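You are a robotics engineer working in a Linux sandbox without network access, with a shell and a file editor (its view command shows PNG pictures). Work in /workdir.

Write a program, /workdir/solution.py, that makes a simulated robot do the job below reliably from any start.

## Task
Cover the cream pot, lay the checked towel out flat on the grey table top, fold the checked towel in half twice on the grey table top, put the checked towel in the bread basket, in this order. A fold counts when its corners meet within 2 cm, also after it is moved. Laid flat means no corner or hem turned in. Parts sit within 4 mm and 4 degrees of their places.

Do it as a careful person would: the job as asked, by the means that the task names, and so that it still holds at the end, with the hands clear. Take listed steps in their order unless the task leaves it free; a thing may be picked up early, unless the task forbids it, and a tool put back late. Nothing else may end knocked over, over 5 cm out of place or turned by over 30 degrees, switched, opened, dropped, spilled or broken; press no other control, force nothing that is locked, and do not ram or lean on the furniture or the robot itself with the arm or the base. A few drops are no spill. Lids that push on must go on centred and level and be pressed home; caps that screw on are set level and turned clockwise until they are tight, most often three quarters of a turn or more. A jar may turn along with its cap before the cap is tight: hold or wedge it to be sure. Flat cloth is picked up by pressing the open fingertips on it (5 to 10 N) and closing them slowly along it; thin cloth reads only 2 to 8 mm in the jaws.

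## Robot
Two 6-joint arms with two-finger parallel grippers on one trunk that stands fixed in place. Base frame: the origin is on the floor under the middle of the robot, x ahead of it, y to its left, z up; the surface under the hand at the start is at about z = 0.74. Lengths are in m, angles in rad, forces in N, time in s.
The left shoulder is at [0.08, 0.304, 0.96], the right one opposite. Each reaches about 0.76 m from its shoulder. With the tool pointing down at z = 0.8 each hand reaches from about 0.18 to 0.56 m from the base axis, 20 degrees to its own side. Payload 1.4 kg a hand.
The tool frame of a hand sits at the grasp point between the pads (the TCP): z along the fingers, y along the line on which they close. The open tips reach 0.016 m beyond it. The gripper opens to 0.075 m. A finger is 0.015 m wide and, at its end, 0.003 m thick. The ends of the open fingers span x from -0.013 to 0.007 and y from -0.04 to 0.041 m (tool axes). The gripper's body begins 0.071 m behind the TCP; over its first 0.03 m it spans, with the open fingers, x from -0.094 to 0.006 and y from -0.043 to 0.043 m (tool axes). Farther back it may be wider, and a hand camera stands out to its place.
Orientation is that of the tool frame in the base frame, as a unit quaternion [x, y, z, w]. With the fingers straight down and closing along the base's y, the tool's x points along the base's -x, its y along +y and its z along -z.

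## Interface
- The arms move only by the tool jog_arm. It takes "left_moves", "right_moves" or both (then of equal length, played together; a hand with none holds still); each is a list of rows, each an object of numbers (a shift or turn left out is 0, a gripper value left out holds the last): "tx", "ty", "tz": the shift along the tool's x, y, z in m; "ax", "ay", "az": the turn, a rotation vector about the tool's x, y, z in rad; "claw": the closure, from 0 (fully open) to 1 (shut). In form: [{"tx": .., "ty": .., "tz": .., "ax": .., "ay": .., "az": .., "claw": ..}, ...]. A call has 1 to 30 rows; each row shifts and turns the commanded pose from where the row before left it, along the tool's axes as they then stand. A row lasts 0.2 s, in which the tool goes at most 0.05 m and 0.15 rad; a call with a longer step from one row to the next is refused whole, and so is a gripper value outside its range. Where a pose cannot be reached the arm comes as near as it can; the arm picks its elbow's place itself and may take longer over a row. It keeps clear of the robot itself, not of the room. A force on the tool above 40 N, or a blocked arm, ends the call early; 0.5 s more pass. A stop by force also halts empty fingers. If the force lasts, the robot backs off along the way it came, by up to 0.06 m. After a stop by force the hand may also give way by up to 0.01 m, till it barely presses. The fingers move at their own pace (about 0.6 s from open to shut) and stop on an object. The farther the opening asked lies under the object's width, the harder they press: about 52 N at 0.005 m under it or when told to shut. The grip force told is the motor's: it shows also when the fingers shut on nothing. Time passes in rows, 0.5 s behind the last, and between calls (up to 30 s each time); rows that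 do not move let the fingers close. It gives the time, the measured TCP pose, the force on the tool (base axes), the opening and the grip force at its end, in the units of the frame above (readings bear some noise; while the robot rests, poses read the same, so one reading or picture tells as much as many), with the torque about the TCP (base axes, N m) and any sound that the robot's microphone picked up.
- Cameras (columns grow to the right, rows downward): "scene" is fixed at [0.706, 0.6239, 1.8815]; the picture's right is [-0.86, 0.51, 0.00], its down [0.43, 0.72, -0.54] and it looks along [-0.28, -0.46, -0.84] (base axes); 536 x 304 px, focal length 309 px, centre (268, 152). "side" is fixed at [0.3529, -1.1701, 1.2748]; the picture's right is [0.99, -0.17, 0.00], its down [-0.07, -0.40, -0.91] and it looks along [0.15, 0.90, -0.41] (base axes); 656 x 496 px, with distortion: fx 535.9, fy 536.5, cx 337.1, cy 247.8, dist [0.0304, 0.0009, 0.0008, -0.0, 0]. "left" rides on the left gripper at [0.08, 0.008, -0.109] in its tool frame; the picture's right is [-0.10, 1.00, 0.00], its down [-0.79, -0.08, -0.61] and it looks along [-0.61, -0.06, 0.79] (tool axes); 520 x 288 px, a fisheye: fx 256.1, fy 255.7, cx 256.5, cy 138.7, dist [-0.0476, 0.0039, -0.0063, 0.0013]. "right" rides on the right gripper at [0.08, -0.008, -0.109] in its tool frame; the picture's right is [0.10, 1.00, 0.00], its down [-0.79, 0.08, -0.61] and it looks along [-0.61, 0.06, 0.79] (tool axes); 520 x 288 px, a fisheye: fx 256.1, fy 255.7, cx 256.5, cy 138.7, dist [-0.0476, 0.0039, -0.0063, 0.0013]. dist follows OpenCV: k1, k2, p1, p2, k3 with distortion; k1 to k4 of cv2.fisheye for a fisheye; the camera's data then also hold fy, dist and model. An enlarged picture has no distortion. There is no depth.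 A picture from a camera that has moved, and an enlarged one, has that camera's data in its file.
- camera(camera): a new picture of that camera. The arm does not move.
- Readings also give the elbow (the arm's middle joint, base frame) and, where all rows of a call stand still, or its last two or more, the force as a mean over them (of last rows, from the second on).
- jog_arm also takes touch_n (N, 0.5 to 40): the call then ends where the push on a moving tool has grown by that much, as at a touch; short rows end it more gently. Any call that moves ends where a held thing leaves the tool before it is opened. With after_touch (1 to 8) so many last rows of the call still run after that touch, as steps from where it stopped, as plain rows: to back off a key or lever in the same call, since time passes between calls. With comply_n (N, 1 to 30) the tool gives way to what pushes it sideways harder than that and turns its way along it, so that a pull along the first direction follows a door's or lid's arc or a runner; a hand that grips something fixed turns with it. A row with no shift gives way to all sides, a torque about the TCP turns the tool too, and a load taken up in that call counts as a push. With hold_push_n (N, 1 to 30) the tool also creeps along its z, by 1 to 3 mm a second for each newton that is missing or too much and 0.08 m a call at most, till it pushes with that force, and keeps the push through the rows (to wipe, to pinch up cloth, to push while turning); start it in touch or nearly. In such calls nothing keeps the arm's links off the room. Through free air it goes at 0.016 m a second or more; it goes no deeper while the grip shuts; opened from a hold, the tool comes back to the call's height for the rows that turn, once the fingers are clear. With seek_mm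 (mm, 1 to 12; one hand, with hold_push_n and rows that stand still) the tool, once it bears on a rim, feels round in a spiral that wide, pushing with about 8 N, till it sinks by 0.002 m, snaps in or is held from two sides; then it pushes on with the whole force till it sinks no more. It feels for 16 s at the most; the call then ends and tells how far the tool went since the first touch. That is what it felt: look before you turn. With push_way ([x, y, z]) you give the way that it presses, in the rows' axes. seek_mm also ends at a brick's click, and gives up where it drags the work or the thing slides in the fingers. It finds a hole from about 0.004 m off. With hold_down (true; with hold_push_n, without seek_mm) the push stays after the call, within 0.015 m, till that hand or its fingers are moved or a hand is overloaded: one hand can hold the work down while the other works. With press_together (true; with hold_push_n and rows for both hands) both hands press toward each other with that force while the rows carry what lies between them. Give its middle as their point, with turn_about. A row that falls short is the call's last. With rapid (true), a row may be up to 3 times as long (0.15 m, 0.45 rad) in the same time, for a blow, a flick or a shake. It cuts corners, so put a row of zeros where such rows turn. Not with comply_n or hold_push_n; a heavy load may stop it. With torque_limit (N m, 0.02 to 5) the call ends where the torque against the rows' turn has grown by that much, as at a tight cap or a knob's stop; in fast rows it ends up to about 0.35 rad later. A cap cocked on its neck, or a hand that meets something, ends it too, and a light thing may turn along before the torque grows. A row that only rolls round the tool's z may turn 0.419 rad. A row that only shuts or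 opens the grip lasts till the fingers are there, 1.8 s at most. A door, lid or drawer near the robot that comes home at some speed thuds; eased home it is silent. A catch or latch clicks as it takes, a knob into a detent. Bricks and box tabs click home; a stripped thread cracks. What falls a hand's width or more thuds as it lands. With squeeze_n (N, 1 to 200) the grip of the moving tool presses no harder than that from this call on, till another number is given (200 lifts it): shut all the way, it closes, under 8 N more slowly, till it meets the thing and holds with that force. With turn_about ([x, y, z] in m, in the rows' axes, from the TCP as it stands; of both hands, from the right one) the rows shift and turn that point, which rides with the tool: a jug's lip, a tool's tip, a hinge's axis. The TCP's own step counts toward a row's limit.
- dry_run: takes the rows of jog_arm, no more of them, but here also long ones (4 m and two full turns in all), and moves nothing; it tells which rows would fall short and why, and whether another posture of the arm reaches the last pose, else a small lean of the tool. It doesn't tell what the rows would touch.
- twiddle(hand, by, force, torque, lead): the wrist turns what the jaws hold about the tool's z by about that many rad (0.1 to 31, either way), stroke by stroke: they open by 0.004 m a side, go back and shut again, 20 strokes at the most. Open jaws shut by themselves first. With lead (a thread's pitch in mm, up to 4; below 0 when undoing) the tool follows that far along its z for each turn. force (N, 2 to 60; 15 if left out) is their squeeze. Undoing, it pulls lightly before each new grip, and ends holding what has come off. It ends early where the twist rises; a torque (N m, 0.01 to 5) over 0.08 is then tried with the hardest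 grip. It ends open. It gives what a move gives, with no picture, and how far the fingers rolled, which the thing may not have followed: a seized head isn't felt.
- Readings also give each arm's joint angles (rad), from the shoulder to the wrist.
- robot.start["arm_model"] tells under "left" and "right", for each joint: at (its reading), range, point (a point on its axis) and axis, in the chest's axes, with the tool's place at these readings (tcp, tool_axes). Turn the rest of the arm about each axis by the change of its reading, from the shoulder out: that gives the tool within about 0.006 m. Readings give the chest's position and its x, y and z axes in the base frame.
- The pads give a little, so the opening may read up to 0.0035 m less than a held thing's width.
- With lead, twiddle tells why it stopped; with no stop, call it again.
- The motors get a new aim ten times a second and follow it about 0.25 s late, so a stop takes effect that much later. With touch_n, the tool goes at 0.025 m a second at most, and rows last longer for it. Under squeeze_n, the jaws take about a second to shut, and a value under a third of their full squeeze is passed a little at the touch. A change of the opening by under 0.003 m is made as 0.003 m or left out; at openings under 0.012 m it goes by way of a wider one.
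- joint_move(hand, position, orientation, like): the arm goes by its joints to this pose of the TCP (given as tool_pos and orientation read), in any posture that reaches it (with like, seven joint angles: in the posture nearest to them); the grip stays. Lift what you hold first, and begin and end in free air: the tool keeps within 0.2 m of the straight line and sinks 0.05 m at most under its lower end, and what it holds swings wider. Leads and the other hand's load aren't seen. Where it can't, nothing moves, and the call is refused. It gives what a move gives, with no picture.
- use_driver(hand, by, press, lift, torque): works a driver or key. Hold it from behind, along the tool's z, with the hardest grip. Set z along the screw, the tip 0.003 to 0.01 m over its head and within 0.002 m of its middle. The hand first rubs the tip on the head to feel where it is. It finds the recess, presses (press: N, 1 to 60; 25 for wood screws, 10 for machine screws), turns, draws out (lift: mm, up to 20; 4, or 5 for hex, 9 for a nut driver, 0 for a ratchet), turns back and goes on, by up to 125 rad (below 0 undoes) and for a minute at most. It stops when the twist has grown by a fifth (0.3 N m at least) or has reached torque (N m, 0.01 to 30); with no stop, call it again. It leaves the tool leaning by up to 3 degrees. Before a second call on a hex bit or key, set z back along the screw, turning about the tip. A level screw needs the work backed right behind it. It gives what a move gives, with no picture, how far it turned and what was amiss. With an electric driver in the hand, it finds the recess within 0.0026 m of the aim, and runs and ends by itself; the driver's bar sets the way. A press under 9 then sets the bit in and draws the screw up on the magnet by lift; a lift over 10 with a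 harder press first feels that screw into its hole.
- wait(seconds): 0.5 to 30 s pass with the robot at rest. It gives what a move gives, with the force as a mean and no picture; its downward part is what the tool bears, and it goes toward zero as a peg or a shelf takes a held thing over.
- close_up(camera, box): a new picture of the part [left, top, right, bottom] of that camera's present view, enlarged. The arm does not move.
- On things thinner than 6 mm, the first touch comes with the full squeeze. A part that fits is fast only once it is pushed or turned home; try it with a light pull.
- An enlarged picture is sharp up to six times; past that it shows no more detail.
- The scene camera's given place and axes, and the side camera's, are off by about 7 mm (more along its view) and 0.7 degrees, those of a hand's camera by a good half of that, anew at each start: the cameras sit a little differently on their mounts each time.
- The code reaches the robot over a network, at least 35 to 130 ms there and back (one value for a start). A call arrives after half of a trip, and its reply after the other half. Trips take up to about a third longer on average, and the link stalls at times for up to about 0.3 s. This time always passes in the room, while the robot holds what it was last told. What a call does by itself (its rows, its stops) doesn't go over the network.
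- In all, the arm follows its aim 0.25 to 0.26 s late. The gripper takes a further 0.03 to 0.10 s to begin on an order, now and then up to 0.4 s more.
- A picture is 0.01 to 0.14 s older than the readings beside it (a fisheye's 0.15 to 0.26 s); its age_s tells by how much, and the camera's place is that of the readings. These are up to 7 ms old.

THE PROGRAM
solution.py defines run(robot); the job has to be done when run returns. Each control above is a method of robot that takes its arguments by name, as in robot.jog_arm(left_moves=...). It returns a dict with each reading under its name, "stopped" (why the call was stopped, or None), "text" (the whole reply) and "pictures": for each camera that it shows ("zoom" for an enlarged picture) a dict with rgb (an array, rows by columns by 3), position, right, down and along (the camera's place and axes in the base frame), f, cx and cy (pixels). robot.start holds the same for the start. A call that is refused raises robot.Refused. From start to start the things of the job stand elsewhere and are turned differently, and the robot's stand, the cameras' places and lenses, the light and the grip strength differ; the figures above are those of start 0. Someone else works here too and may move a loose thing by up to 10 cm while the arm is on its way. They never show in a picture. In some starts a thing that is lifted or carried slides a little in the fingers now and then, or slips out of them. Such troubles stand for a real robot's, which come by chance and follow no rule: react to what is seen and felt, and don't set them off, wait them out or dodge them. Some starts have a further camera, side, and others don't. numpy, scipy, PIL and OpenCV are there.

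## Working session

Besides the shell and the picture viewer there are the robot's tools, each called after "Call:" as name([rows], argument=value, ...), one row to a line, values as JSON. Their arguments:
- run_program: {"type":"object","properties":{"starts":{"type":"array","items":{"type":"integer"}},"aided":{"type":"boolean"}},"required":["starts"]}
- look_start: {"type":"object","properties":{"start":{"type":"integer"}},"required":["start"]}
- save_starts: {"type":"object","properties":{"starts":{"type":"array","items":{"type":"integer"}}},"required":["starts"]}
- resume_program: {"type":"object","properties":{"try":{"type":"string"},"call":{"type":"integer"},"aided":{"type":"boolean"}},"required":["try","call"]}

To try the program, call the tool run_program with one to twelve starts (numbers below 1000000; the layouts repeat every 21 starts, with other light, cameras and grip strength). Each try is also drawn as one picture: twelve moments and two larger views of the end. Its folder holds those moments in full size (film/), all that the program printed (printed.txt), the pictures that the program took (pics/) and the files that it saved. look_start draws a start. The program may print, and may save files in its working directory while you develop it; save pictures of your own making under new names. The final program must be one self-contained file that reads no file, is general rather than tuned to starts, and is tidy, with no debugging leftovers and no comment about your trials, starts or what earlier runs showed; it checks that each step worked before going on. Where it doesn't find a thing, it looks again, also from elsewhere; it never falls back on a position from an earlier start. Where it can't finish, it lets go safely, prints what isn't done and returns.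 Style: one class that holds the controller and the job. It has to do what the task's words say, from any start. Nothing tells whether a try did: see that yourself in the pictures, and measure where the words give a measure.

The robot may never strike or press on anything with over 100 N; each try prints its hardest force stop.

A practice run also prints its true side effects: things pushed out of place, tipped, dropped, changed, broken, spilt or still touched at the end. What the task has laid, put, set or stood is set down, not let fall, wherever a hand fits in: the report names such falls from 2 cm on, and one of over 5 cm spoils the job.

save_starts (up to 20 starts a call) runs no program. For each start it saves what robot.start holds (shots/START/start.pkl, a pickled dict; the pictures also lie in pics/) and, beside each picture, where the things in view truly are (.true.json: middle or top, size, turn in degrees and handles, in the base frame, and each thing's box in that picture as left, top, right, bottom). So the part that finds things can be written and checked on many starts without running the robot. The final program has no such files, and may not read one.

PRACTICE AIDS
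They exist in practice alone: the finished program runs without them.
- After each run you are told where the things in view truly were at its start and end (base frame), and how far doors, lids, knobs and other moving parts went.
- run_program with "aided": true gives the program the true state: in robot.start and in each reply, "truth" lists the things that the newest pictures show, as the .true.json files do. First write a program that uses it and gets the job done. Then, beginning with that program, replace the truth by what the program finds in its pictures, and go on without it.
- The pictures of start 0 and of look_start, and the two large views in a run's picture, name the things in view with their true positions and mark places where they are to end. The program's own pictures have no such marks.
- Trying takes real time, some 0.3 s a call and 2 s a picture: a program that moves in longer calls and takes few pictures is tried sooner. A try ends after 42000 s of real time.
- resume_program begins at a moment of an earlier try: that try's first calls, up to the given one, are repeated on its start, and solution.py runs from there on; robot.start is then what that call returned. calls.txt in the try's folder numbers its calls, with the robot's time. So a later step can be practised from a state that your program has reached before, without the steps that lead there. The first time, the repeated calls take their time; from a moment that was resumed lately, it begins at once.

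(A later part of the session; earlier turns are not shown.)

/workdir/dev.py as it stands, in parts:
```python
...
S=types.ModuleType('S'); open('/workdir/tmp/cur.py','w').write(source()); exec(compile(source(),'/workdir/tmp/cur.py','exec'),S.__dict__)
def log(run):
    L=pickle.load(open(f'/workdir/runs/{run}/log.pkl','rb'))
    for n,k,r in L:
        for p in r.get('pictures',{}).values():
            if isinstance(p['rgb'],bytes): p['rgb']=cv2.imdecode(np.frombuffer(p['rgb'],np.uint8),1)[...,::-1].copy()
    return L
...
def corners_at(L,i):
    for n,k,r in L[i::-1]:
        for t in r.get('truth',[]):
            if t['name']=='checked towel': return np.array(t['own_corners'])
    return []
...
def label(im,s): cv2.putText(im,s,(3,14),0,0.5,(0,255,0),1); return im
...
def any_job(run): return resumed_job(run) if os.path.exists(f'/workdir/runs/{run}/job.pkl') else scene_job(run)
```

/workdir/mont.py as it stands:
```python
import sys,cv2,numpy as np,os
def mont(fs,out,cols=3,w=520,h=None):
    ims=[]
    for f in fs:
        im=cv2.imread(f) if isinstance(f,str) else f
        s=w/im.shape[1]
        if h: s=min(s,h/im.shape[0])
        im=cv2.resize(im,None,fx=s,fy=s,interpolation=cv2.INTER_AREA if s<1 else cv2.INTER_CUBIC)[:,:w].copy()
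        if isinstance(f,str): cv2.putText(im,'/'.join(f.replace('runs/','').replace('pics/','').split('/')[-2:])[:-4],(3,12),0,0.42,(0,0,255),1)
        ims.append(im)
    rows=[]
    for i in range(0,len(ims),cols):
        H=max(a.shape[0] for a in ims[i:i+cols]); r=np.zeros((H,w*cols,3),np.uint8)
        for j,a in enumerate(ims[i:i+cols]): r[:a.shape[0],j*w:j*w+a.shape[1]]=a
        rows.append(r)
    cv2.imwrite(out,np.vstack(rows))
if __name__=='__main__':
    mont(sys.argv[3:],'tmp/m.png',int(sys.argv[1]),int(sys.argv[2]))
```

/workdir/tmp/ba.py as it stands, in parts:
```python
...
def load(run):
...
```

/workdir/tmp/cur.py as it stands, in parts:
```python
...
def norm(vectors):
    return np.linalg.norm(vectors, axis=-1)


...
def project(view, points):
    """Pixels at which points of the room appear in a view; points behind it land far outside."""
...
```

View /workdir/tmp/m.png

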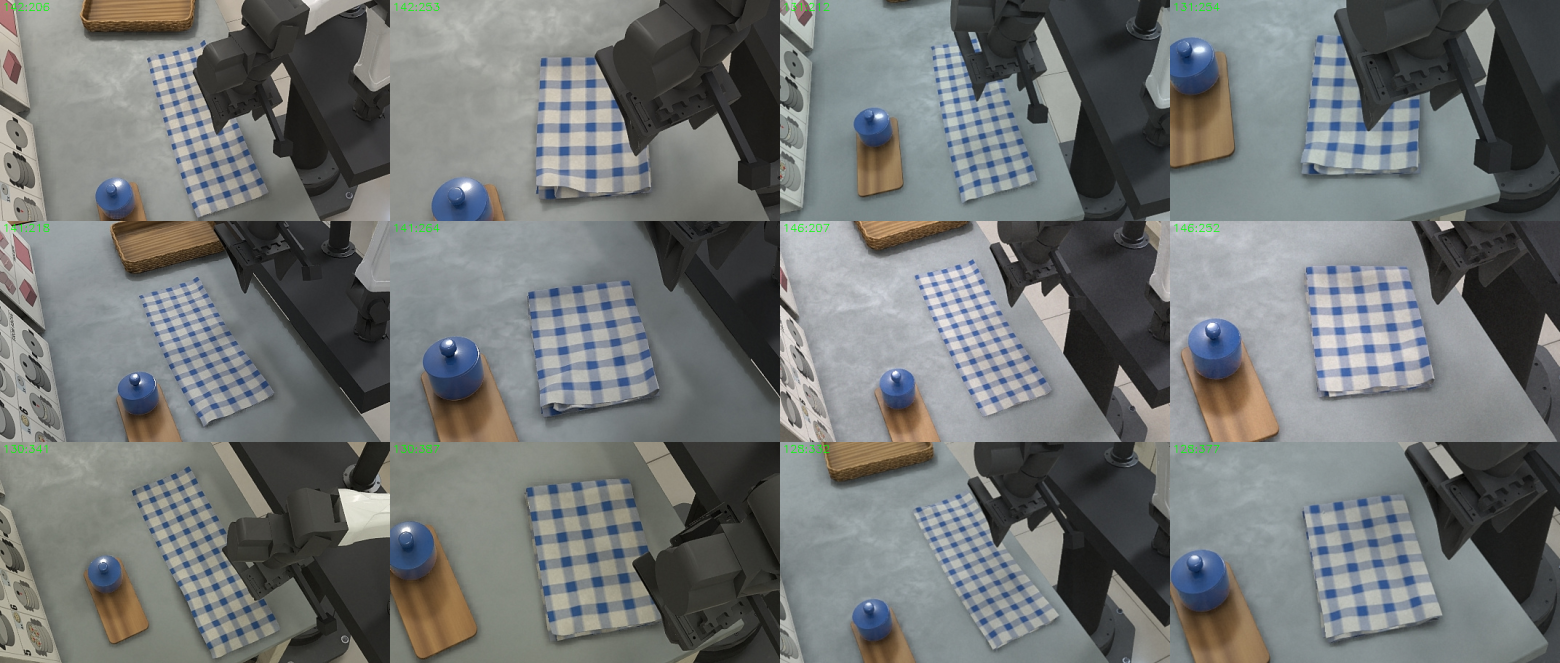

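```bash
cd /workdir; export OMP_NUM_THREADS=1; cat > tmp/cz.py <<'E'
"""cz.py RUN COLS RADIUS corner starts: crops round a true corner in all fixed-camera zooms from 'tilted' to the packet"""
import sys,re; sys.path.insert(0,'.')
from dev import *
ims=[]; run,cols,rad,k=sys.argv[1],int(sys.argv[2]),float(sys.argv[3]),int(sys.argv[4])
for s in sys.argv[5:]:
    s,*rng=s.split(':'); J,V,L=any_job(f'{run}_start{s}'); T=open(f'runs/{run}_start{s}/out.txt').readlines(); num=lambda l:int(l[1:].split()[0])
    if rng: lo,hi=map(int,rng)
    else: lo=[num(l) for l in T if 'shot2 tilted' in l][0]-1; hi=[num(l) for l in T if 'FOLDED' in l and num(l)>lo][0]+1
    for i in range(lo,hi+1):
        if i in V and V[i]['camera'] not in S.HANDS and L[i][0]=='close_up':
            v=V[i]; P=corners_at(L,i)[k]; u=S.project(v,P); d=rad*v['f']/S.norm(P-v['position'])
            M=np.array([[200/d,0,200-u[0]*200/d],[0,200/d,200-u[1]*200/d]]); im=cv2.warpAffine(v['rgb'][...,::-1].copy(),M,(400,400),flags=cv2.INTER_CUBIC)
            ims.append(label(im,f"{s}:{i} {v['camera']}"))
mont(ims,'tmp/m.png',cols,1560//cols)
E
python3 tmp/cz.py 061 7 0.09 1 142 131 146 133; for s in 142 131 141 146 133; do python3 -c "
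import pickle;L=pickle.load(open('runs/061_start$s/log.pkl','rb'));print($s,list(L[0][2]['pictures']))"; done
```

```text
142 ['scene', 'right', 'left', 'side']
131 ['scene', 'right', 'left', 'side']
141 ['scene', 'right', 'left', 'side']
146 ['scene', 'right', 'left', 'side']
133 ['scene', 'right', 'left', 'side']
```

View /workdir/tmp/m.png

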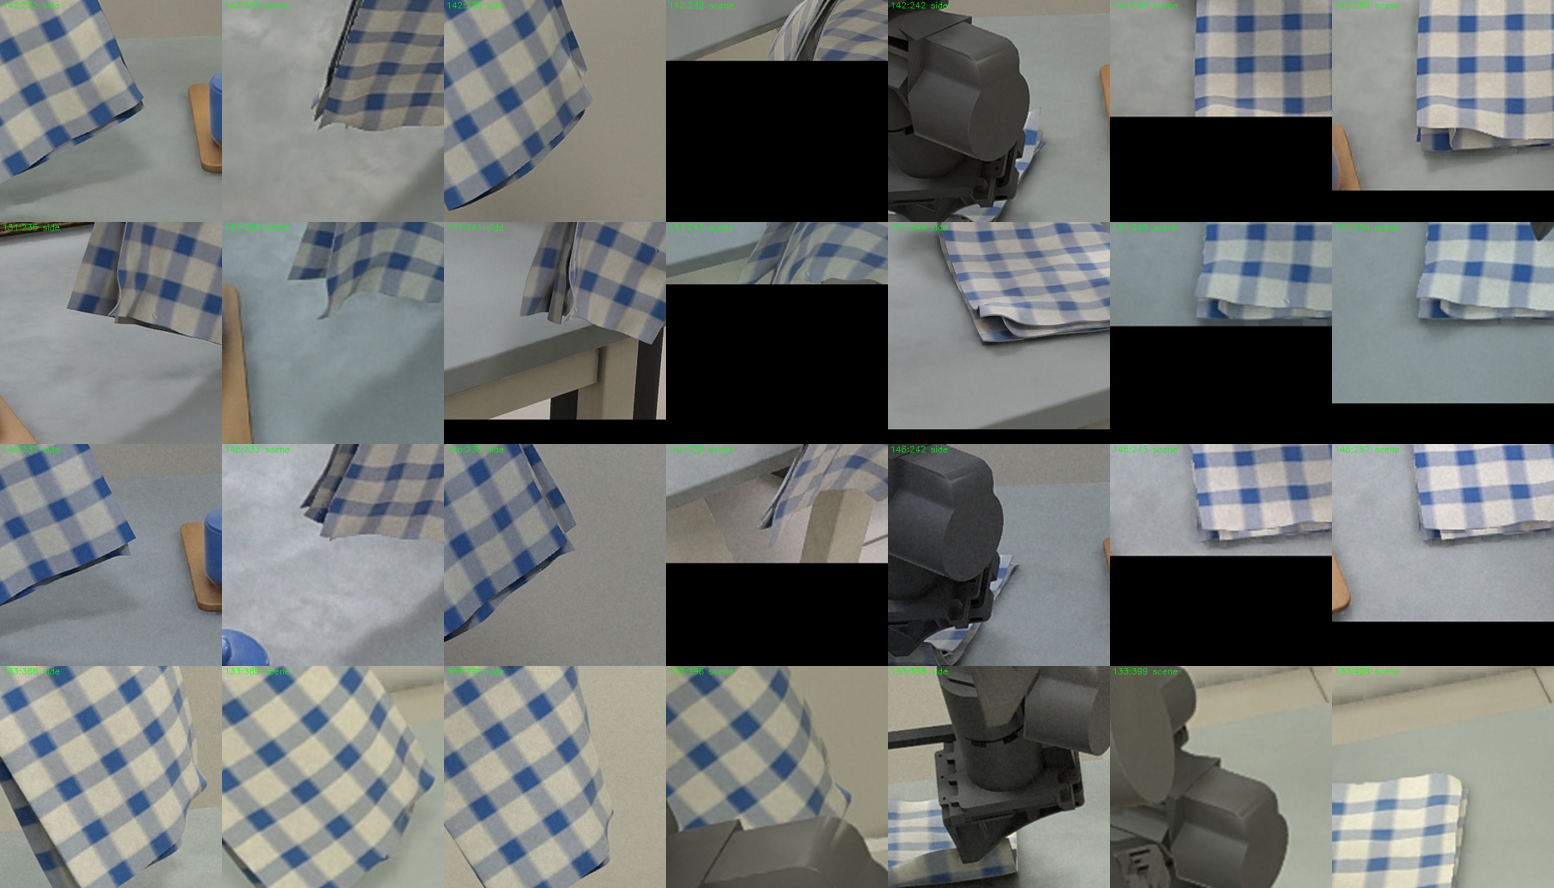

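```bash
cd /workdir; wc -l src/*.py; ls
```

```text
  220 src/00_head.py
  179 src/10_motion.py
  137 src/20_camera.py
  141 src/25_things.py
  121 src/30_sight.py
  143 src/35_lid.py
  382 src/40_towel.py
  267 src/50_fold.py
   42 src/devtail.py
 1632 total
MUJOCO_LOG.TXT
__pycache__
build.sh
dev.py
mont.py
pics
runs
shots
solution.py
src
src_010
src_013
src_015
src_016
src_023
src_024
src_028
src_033
src_034
src_038
src_046
src_054
src_056
src_058
src_060
src_061
src_old
start0
tmp
v.sh
```

```bash
cd /workdir; cat src/00_head.py src/10_motion.py
```

```text
"""Cover the cream pot, lay the towel out flat, fold it twice and put it in the bread basket.

A place of a hand is six numbers: x, y, z of its fingertips, the heading (the way its camera
faces, seen from above) and the lean of the fingers toward that heading and to the left of it.
"""
import contextlib
import itertools
from types import SimpleNamespace

import cv2
import numpy as np
from scipy import ndimage
from scipy.optimize import least_squares
from scipy.spatial.transform import Rotation

HANDS = ("left", "right")
OTHER = {"left": "right", "right": "left"}
SIDE = {"left": 1.0, "right": -1.0}
UP = np.array([0.0, 0.0, 1.0])
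STEPS = ("cover the pot", "lay the towel flat", "fold it twice", "put it in the basket")
SETBACKS = (RuntimeError, ValueError, IndexError)

# The robot.
SHOULDER = {"left": np.array([0.06, 0.3, 0.96]), "right": np.array([0.06, -0.3, 0.96])}
SHOULDER_OUT, UPPER_ARM, FOREARM, FOREARM_BEND, WRIST = 0.02, 0.264, 0.2522, 0.2402, 0.074
WRIST_TO_TCP = np.array([0.044, 0.0, 0.1663])
JOINT_LOW = np.array([-2.4, -1.4, 0.78, -1.42, -1.4, -1.95])
JOINT_HIGH = np.array([2.4, 1.95, 2.95, 1.42, 1.4, 1.95])
POINTING_DOWN = np.diag([-1.0, 1.0, -1.0])
FULL_OPENING = 0.075
FINGERTIP = np.array([0.003, 0.0, 0.016])
BULGES = np.array([[0.085, 0.0, -0.16], [0.085, 0.0, -0.11], [0.0, 0.06, -0.055], [0.0, -0.06, -0.055], [-0.044, 0.0, -0.24],
                   [-0.094, 0.03, -0.071], [-0.094, -0.03, -0.071]])
UNDERSIDE = np.array([[x, y, z] for x, z in ((-0.094, -0.071), (-0.06, -0.065), (-0.03, -0.025), (0.0, -0.071), (0.1, -0.11))
                      for y in (-0.04, 0.0, 0.04)])
TRUNK_FRONT, TRUNK_TOP = 0.19, 0.93
WIDE_BOX = [90, 0, 430, 200]
FINGER_PEAKS = np.array([[0.0055, -0.0397, 0.016], [0.0055, 0.0397, 0.016]])

# The things.
TABLE_Z = 0.74
TOWEL_LONG, TOWEL_SHORT, CHECK = 0.47, 0.33, 0.0394
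INSET, CREASE_BITE = 0.021, 0.05
HEAP_HANG, CORNER_HANG, HEM_HANG, DIAGONAL_HANG = 0.41, 0.555, 0.3, 0.22
LEAST_SPAN, HEM_SPAN, DIAGONAL_SPAN = 0.37, 0.445, 0.55
BASKET_HALF, BASKET_TOP = np.array([0.1525, 0.1175]), 0.785
TABLE_HALF, BOARD_HALF = np.array([0.345, 0.595]), np.array([0.047, 0.095])
SIGNS = np.array([[1, 1], [1, -1], [-1, -1], [-1, 1]])

# The pot and its lid: rings of (radius, height) from where the two meet. A pose is x, y, z and two tilts.
POT = ((0.0365, -0.05), (0.037, -0.002), (0.036, 0.0))
LID = ((0.029, -0.007), (0.037, 0.0005), (0.0368, 0.0025), (0.011, 0.027), (0.0085, 0.03))
LID_ON_POT = POT[:1] + LID[1:]
LID_IN_HAND = ((0.011, 0.03), (0.0305, -0.007), *LID[1:3])
POT_RIM, KNOB = 0.803, 0.023

# The map of the table: a grid of points in the base frame.
CELL = 0.002
GRID = np.stack(np.meshgrid(np.arange(0, 1, CELL), np.arange(-1, 1, CELL), indexing="ij"), -1)


def turn(vector):
    """Rotation matrix of a rotation vector."""
    return cv2.Rodrigues(np.asarray(vector, float))[0]


def turn_between(first, second):
    """Rotation vector, in the axes of the first orientation, that leads to the second."""
    return Rotation.from_matrix(first.T @ second).as_rotvec()


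def norm(vectors):
    return np.linalg.norm(vectors, axis=-1)


def unit(vectors):
    return vectors / (norm(vectors)[..., None] + 1e-12)


def bearing(vector):
    return np.arctan2(vector[1], vector[0])


def way(angle):
    return np.array([np.cos(angle), np.sin(angle)])


def wrap(angle):
    return (angle + np.pi) % (2 * np.pi) - np.pi


def at_height(points, z):
    points = np.asarray(points, float)[..., :2]
    return np.concatenate([points, np.full(points.shape[:-1] + (1,), z)], -1)


def across(vector):
    return np.array([-vector[1], vector[0]])


def place_at(point, height, heading, lean=0.0, cant=0.0):
    """The place at some height over a point of the table."""
    return np.r_[point[:2], TABLE_Z + height, heading, lean, cant]


def slanted(point, height, heading, slant):
    """The place at which the fingers slant by so much along the base's x and y."""
    return place_at(point, height, heading, *(slant @ np.c_[way(heading), across(way(heading))]))


def shifted(place, step=(0, 0), rise=0.0):
    return place + np.r_[step, rise, 0, 0, 0]


def rolled(place, angle):
    """A place without cant, rolled about its heading."""
    heading, lean = place[3:5]
    return np.r_[place[:3], heading - lean * np.tan(angle / 2), lean * np.cos(angle) / np.sinc(angle / np.pi), angle]


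def axes_at(place):
    return turn(place[3] * UP) @ turn([place[5], -place[4], 0]) @ POINTING_DOWN


def outside(pose, half, points):
    """How far points lie outside a rectangle with this middle and turn, seen from above."""
    return (abs((points[..., :2] - pose[:2]) @ np.c_[way(pose[2]), across(way(pose[2]))]) - half).max(-1)


def round_body(shape, pose):
    """Points on the rings of a round thing."""
    ring = way(np.linspace(0, 2 * np.pi, 48, endpoint=False)).T
    return pose[:3] + np.array([at_height(radius * ring, z) for radius, z in shape]) @ turn([*pose[3:], 0]).T


def silhouette(view, points):
    """The pixels of a view that a convex thing with these points covers."""
    pixels = project(view, points).reshape(-1, 2).clip(-3000, 3000).astype(np.int32)
    return cv2.fillConvexPoly(np.zeros(view["rgb"].shape[:2], np.uint8), cv2.convexHull(pixels), 1) > 0


def disc(radius):
    """A round window on the map."""
    return cv2.getStructuringElement(cv2.MORPH_ELLIPSE, (2 * round(radius / CELL) + 1,) * 2)


def on_map(values, points):
    return ndimage.map_coordinates(values, np.moveaxis((points - GRID[0, 0]) / CELL, -1, 0), order=0)


def tool_pose(hand, joints):
    """Forward kinematics: position and axes of the tool."""
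    swing, shoulder, elbow, pitch, sideways, roll = joints
    slopes = np.array([shoulder, shoulder + elbow - FOREARM_BEND, shoulder + elbow + pitch])
    links = np.array([UPPER_ARM, FOREARM, WRIST])
    plane = turn(swing * UP)
    axes = plane @ turn([0, slopes[2], 0]) @ turn([-sideways, 0, 0]) @ turn(roll * UP)
    wrist = plane @ [SHOULDER_OUT + links @ np.sin(slopes), 0, links @ np.cos(slopes)]
    return SHOULDER[hand] + wrist + axes @ WRIST_TO_TCP, axes


def joint_angles(hand, position, axes):
    """Inverse kinematics; beyond its reach the arm comes out straight."""
    wrist = position - axes @ WRIST_TO_TCP - SHOULDER[hand]
    swing = bearing(wrist)
    local = turn(-swing * UP) @ axes
    slope = np.arctan2(local[0, 2], local[2, 2]) % (2 * np.pi)
    unrolled = np.array([np.cos(slope), 0, -np.sin(slope)]) @ local
    out = np.hypot(*wrist[:2]) - SHOULDER_OUT - WRIST * np.sin(slope)
    high = wrist[2] - WRIST * np.cos(slope)
    bend = np.arccos(np.clip((out**2 + high**2 - UPPER_ARM**2 - FOREARM**2) / (2 * UPPER_ARM * FOREARM), -1, 1))
    shoulder = np.arctan2(out, high) - np.arctan2(FOREARM * np.sin(bend), UPPER_ARM + FOREARM * np.cos(bend))
    elbow = bend + FOREARM_BEND
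    return np.array([swing, shoulder, elbow, slope - shoulder - elbow,
                     np.arcsin(np.clip(local[1, 2], -1, 1)), -bearing(unrolled)])


def project(view, points):
    """Pixels at which points of the room appear in a view; points behind it land far outside."""
    x, y, z = np.moveaxis((np.asarray(points, float) - view["position"]) @ view["axes"], -1, 0)
    if view.get("model") == "fisheye":
        radius = np.hypot(x, y) + 1e-9
        angle = np.minimum(np.arctan2(radius, z), 1.4)
        scale = angle * np.polyval([*view["dist"][::-1], 1], angle**2) / radius
    else:
        scale = 1 / np.maximum(z, 1e-3)
    return np.stack([view["cx"] + view["f"] * x * scale, view["cy"] + view.get("fy", view["f"]) * y * scale], -1) - 0.5


def sight_lines(view, pixels):
    """Unit directions, in the camera's axes, in which pixels look."""
    flat = (np.asarray(pixels, float) + 0.5 - [view["cx"], view["cy"]]) / [view["f"], view.get("fy", view["f"])]
    radius = norm(flat)[..., None]
    angle = np.arctan(radius)
    if view.get("model") == "fisheye":
        for _ in range(8):
            angle = radius / np.polyval([*view["dist"][::-1], 1], angle**2)
    return np.concatenate([unit(flat) * np.sin(angle), np.cos(angle)], -1)


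class TowelJob:
    """The controller of both arms and the job that it does with them."""

    def __init__(self, robot):
        self.robot = robot
        self.state, self.done = robot.start, 0
        self.joint_error = {hand: np.zeros(6) for hand in HANDS}
        self.base_error = {hand: np.zeros(3) for hand in HANDS}
        self.aimed = {hand: self.reading(hand) for hand in HANDS}
        self.place = {hand: np.r_[position + axes @ FINGERTIP, bearing(-axes[:, 0]), 0, 0]
                      for hand, (position, axes) in self.aimed.items()}
        self.table_middle, self.table_turn, self.centre, self.lane = None, 0.0, 0.0, 0.0
        self.pot = self.lid = self.basket = self.basket_edge = self.board = self.board_edge = None
        self.told_mount, self.mount, self.backward, self.floor = {}, {}, {}, {}
        for hand, (position, axes) in self.aimed.items():
            picture = robot.start["pictures"][hand]
            self.told_mount[hand] = self.mount[hand] = (
                (picture["position"] - position) @ axes,
                axes.T @ np.c_[picture["right"], picture["down"], picture["along"]])

    def reading(self, hand):
        return (np.array(self.state[hand + "_tool_pos"]),
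                Rotation.from_quat(self.state[hand + "_orientation"]).as_matrix())

    def opening(self, hand):
        return self.state[hand + "_grip_width"]

    def corrected(self, hand, position, axes, sign=1):
        """The true pose for a reading of the tool or, with sign -1, the reading for a true pose."""
        shift = self.base_error[hand]
        joints = joint_angles(hand, position - shift * (sign < 0), axes)
        moved, axes = tool_pose(hand, joints + sign * self.joint_error[hand])
        return position + moved - tool_pose(hand, joints)[0] + sign * shift, axes

    def pose(self, hand):
        return self.corrected(hand, *self.reading(hand))

    def fingertips(self, hand):
        position, axes = self.pose(hand)
        return position + axes @ FINGERTIP

    def in_reach(self, hand, point, axes):
        """Whether the fingertips can be at a point with the joints in range and the hand clear of things."""
        position = point - axes @ FINGERTIP - self.base_error[hand]
        joints = joint_angles(hand, position, axes) - self.joint_error[hand]
        bulges = position + BULGES @ axes.T
        underside = np.maximum(point, [-9, -9, TABLE_Z]) + (UNDERSIDE - FINGERTIP) @ axes.T
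        return bool((joints > JOINT_LOW).all() and (joints < JOINT_HIGH).all()
                    and (bulges[:, 0] + np.maximum(bulges[:, 2] - TRUNK_TOP, 0) > TRUNK_FRONT).all()
                    and (underside[:, 2] > self.skyline(underside)).all())

    def skyline(self, points):
        """How high the covered pot and the basket's rim stand at some points, with a margin."""
        heights = np.zeros(len(points))
        if self.pot is not None and self.covered():
            heights = np.interp(norm(points[:, :2] - self.pot[:2]), [0.025, 0.05, 0.07], [0.845, 0.822, 0.7])
        if self.basket is not None:
            heights = np.maximum(heights, (abs(self.off_basket(points)) < 0.02) * (BASKET_TOP + 0.005))
        return heights

    def off_basket(self, points):
        return outside(self.basket, BASKET_HALF, points)

    def orientation(self, hand, place, slack=2.0):
        """The tool's axes at a place, tilted by up to slack outward or toward the trunk as the reach needs."""
        axes = axes_at(place)
        outward = np.r_[way(bearing(place[:2] - SHOULDER[hand][:2]) - np.pi / 2), 0]
        for extra in np.arange(0, slack + 0.01, 0.025):
            for tilted in (turn(outward * extra) @ axes, turn([0, min(extra, 0.8), 0]) @ axes):
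                if self.in_reach(hand, place[:3], tilted):
                    return tilted
        return None

    def tilt_needed(self, hand, place):
        axes = self.orientation(hand, place)
        return np.inf if axes is None else np.arccos(np.clip(-axes[2, 2], -1, 1))

    def command(self, hand, place):
        """The reading of the tool that puts the hand at a place or, too near the trunk, a little ahead of it."""
        for ahead in np.arange(6) * 0.01:
            axes = self.orientation(hand, shifted(place, (ahead, 0)))
            if axes is not None:
                return self.corrected(hand, place[:3] + [ahead, 0, 0] - axes @ FINGERTIP, axes, -1)
        raise RuntimeError(f"the {hand} hand cannot reach {place[:3].round(2)}")

    def move(self, routes, pace=0.048, claw=None, rest=0, **options):
        """Take one or both hands, in step, along lists of places."""
        routes = {hand: np.vstack([self.place[hand], route]) for hand, route in routes.items()}
        legs = np.diff(list(routes.values()), axis=1)
        counts = np.maximum(norm(legs[..., :3]) / pace, norm(legs[..., 3:]) / max(0.135, 2.8 * pace)).max(0).astype(int) + 1
        marks = np.concatenate([leg + np.arange(1, count + 1) / count for leg, count in enumerate(counts)])
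        paths = {}
        for hand, route in routes.items():
            places = np.array([np.interp(marks, range(len(route)), column) for column in route.T]).T
            paths[hand] = [self.command(hand, place) for place in places]
            paths[hand] += paths[hand][-1:] * rest
        for hand, route in routes.items():
            self.place[hand] = route[-1].copy()
        self.follow(paths, claw, **options)

    def follow(self, paths, claw=None, **options):
        """Send poses, in terms of the readings, as rows; claw is one closure or one for each pose."""
        count = len(next(iter(paths.values())))
        claws = [None] * count if claw is None else np.broadcast_to(claw, count)
        rows, stride = {hand: [] for hand in paths}, 3 if options.get("rapid") else 1
        for index in range(count):
            steps = {hand: (path[index][0] - self.aimed[hand][0], turn_between(self.aimed[hand][1], path[index][1]))
                     for hand, path in paths.items()}
            parts = int(max(max(norm(shift) / 0.0498, norm(spin) / 0.148) for shift, spin in steps.values()) / stride) + 1
            for hand, (shift, spin) in steps.items():
                for part in range(parts):
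                    step = np.r_[shift @ self.aimed[hand][1] @ turn(spin * part / parts), spin] / parts
                    row = dict(zip(("tx", "ty", "tz", "ax", "ay", "az"), step.round(6).tolist()))
                    rows[hand].append(row if claws[index] is None else {**row, "claw": float(claws[index])})
                self.aimed[hand] = paths[hand][index]
        for first in range(0, len(rows[hand]), 30):
            self.state = self.robot.jog_arm(**{hand + "_moves": rows[hand][first:first + 30] for hand in rows}, **options)
            if self.state["stopped"] or "out of reach" in self.state["text"]:
                for hand in paths:
                    self.take_stock(hand)
                raise RuntimeError(f"a move fell short ({self.state['stopped'] or 'out of reach'})")
        for hand in paths:
            if self.place[hand][2] > TABLE_Z:
                self.track(hand)

    def take_stock(self, hand):
        """Start anew from where a hand has come to rest."""
        axes = self.pose(hand)[1]
        outward = bearing(self.fingertips(hand)[:2] - SHOULDER[hand][:2])
        heading = outward + wrap(bearing(axes[:, 1]) - np.pi / 2 - outward)
        self.aimed[hand] = self.reading(hand)
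        self.place[hand] = np.r_[self.fingertips(hand), heading, np.arctan2(axes[:2, 2] @ way(heading), -axes[2, 2]), 0]

    def track(self, hand):
        """Draw the believed command toward the reading: sag and pressing set the two apart unseen."""
        position, axes = self.reading(hand)
        shift, spin = self.aimed[hand][0] - position, turn_between(axes, self.aimed[hand][1])
        self.aimed[hand] = (position + np.clip(0.8 * shift, -0.005, 0.005), axes @ turn(np.clip(0.8 * spin, -0.02, 0.02)))

    def settle(self, hands, within=0.002, tries=3):
        """Make up for the joints' friction till the hands are at their places."""
        for _ in range(tries):
            paths = {}
            for hand in hands:
                wanted, (position, axes) = self.command(hand, self.place[hand]), self.reading(hand)
                if norm(wanted[0] - position) > within:
                    paths[hand] = [(self.aimed[hand][0] + wanted[0] - position,
                                    wanted[1] @ axes.T @ self.aimed[hand][1])] * 2
            if not paths:
                return
            self.follow(paths)

    def nudge(self, steps, pace=0.012, **options):
        """Shift hands by a step each in short rows, keeping what settling has made up."""
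        shares = np.linspace(0, 1, int(max(map(norm, steps.values())) / pace) + 2)[1:]
        paths = {}
        for hand, step in steps.items():
            position, axes = self.aimed[hand]
            self.place[hand][:3] += step
            paths[hand] = [(position + share * step, axes) for share in shares]
        self.follow(paths, **options)

    def lift(self, hands, height, **options):
        self.move({hand: [shifted(self.place[hand], rise=height)] for hand in hands}, **options)

    def grip(self, hands, width):
        """Set the jaws, also where the arm falls short of its pose."""
        with contextlib.suppress(RuntimeError):
            self.follow({hand: [self.aimed[hand]] for hand in hands}, 1 - width / FULL_OPENING)

    def spot(self, ahead, aside):
        """A point on the table, measured from its middle away from the robot and to the left."""
        return self.table_middle + ahead * way(self.table_turn) + aside * across(way(self.table_turn))

    def on_table(self, points):
        """The reverse of spot."""
        return (points[..., :2] - self.table_middle) @ np.c_[way(self.table_turn), across(way(self.table_turn))]

    def abreast(self, x):
        """How far ahead of the table's middle a point lies that is x ahead of the robot."""
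        return self.on_table(np.array([x, 0.0]))[0]

    def station(self, hand, ahead, aside, height, heading=None, lean=0.0):
        """A place over the table. The hand faces away from its shoulder or, as far as the wrist rolls, a given way."""
        point = self.spot(ahead, aside)
        outward = bearing(point - SHOULDER[hand][:2])
        roll = 0 if heading is None else np.clip(self.table_turn + heading - outward, -1.65, 1.65)
        return place_at(point, height, outward + roll, lean)

    def park(self, hand):
        """Take an empty hand up and out of the other's way."""
        aside = place_at([0.3, 0.42 * SIDE[hand]], 0.28, 0.3 * SIDE[hand], 0.2)
        if norm(self.place[hand] - aside) > 0.001:
            self.move({hand: [self.raised(hand), aside]}, claw=0)

    def raised(self, hand):
        """The place over a hand at which it is clear of everything on the table."""
        return shifted(self.place[hand], rise=max(TABLE_Z + 0.13 - self.place[hand][2], 0))
```

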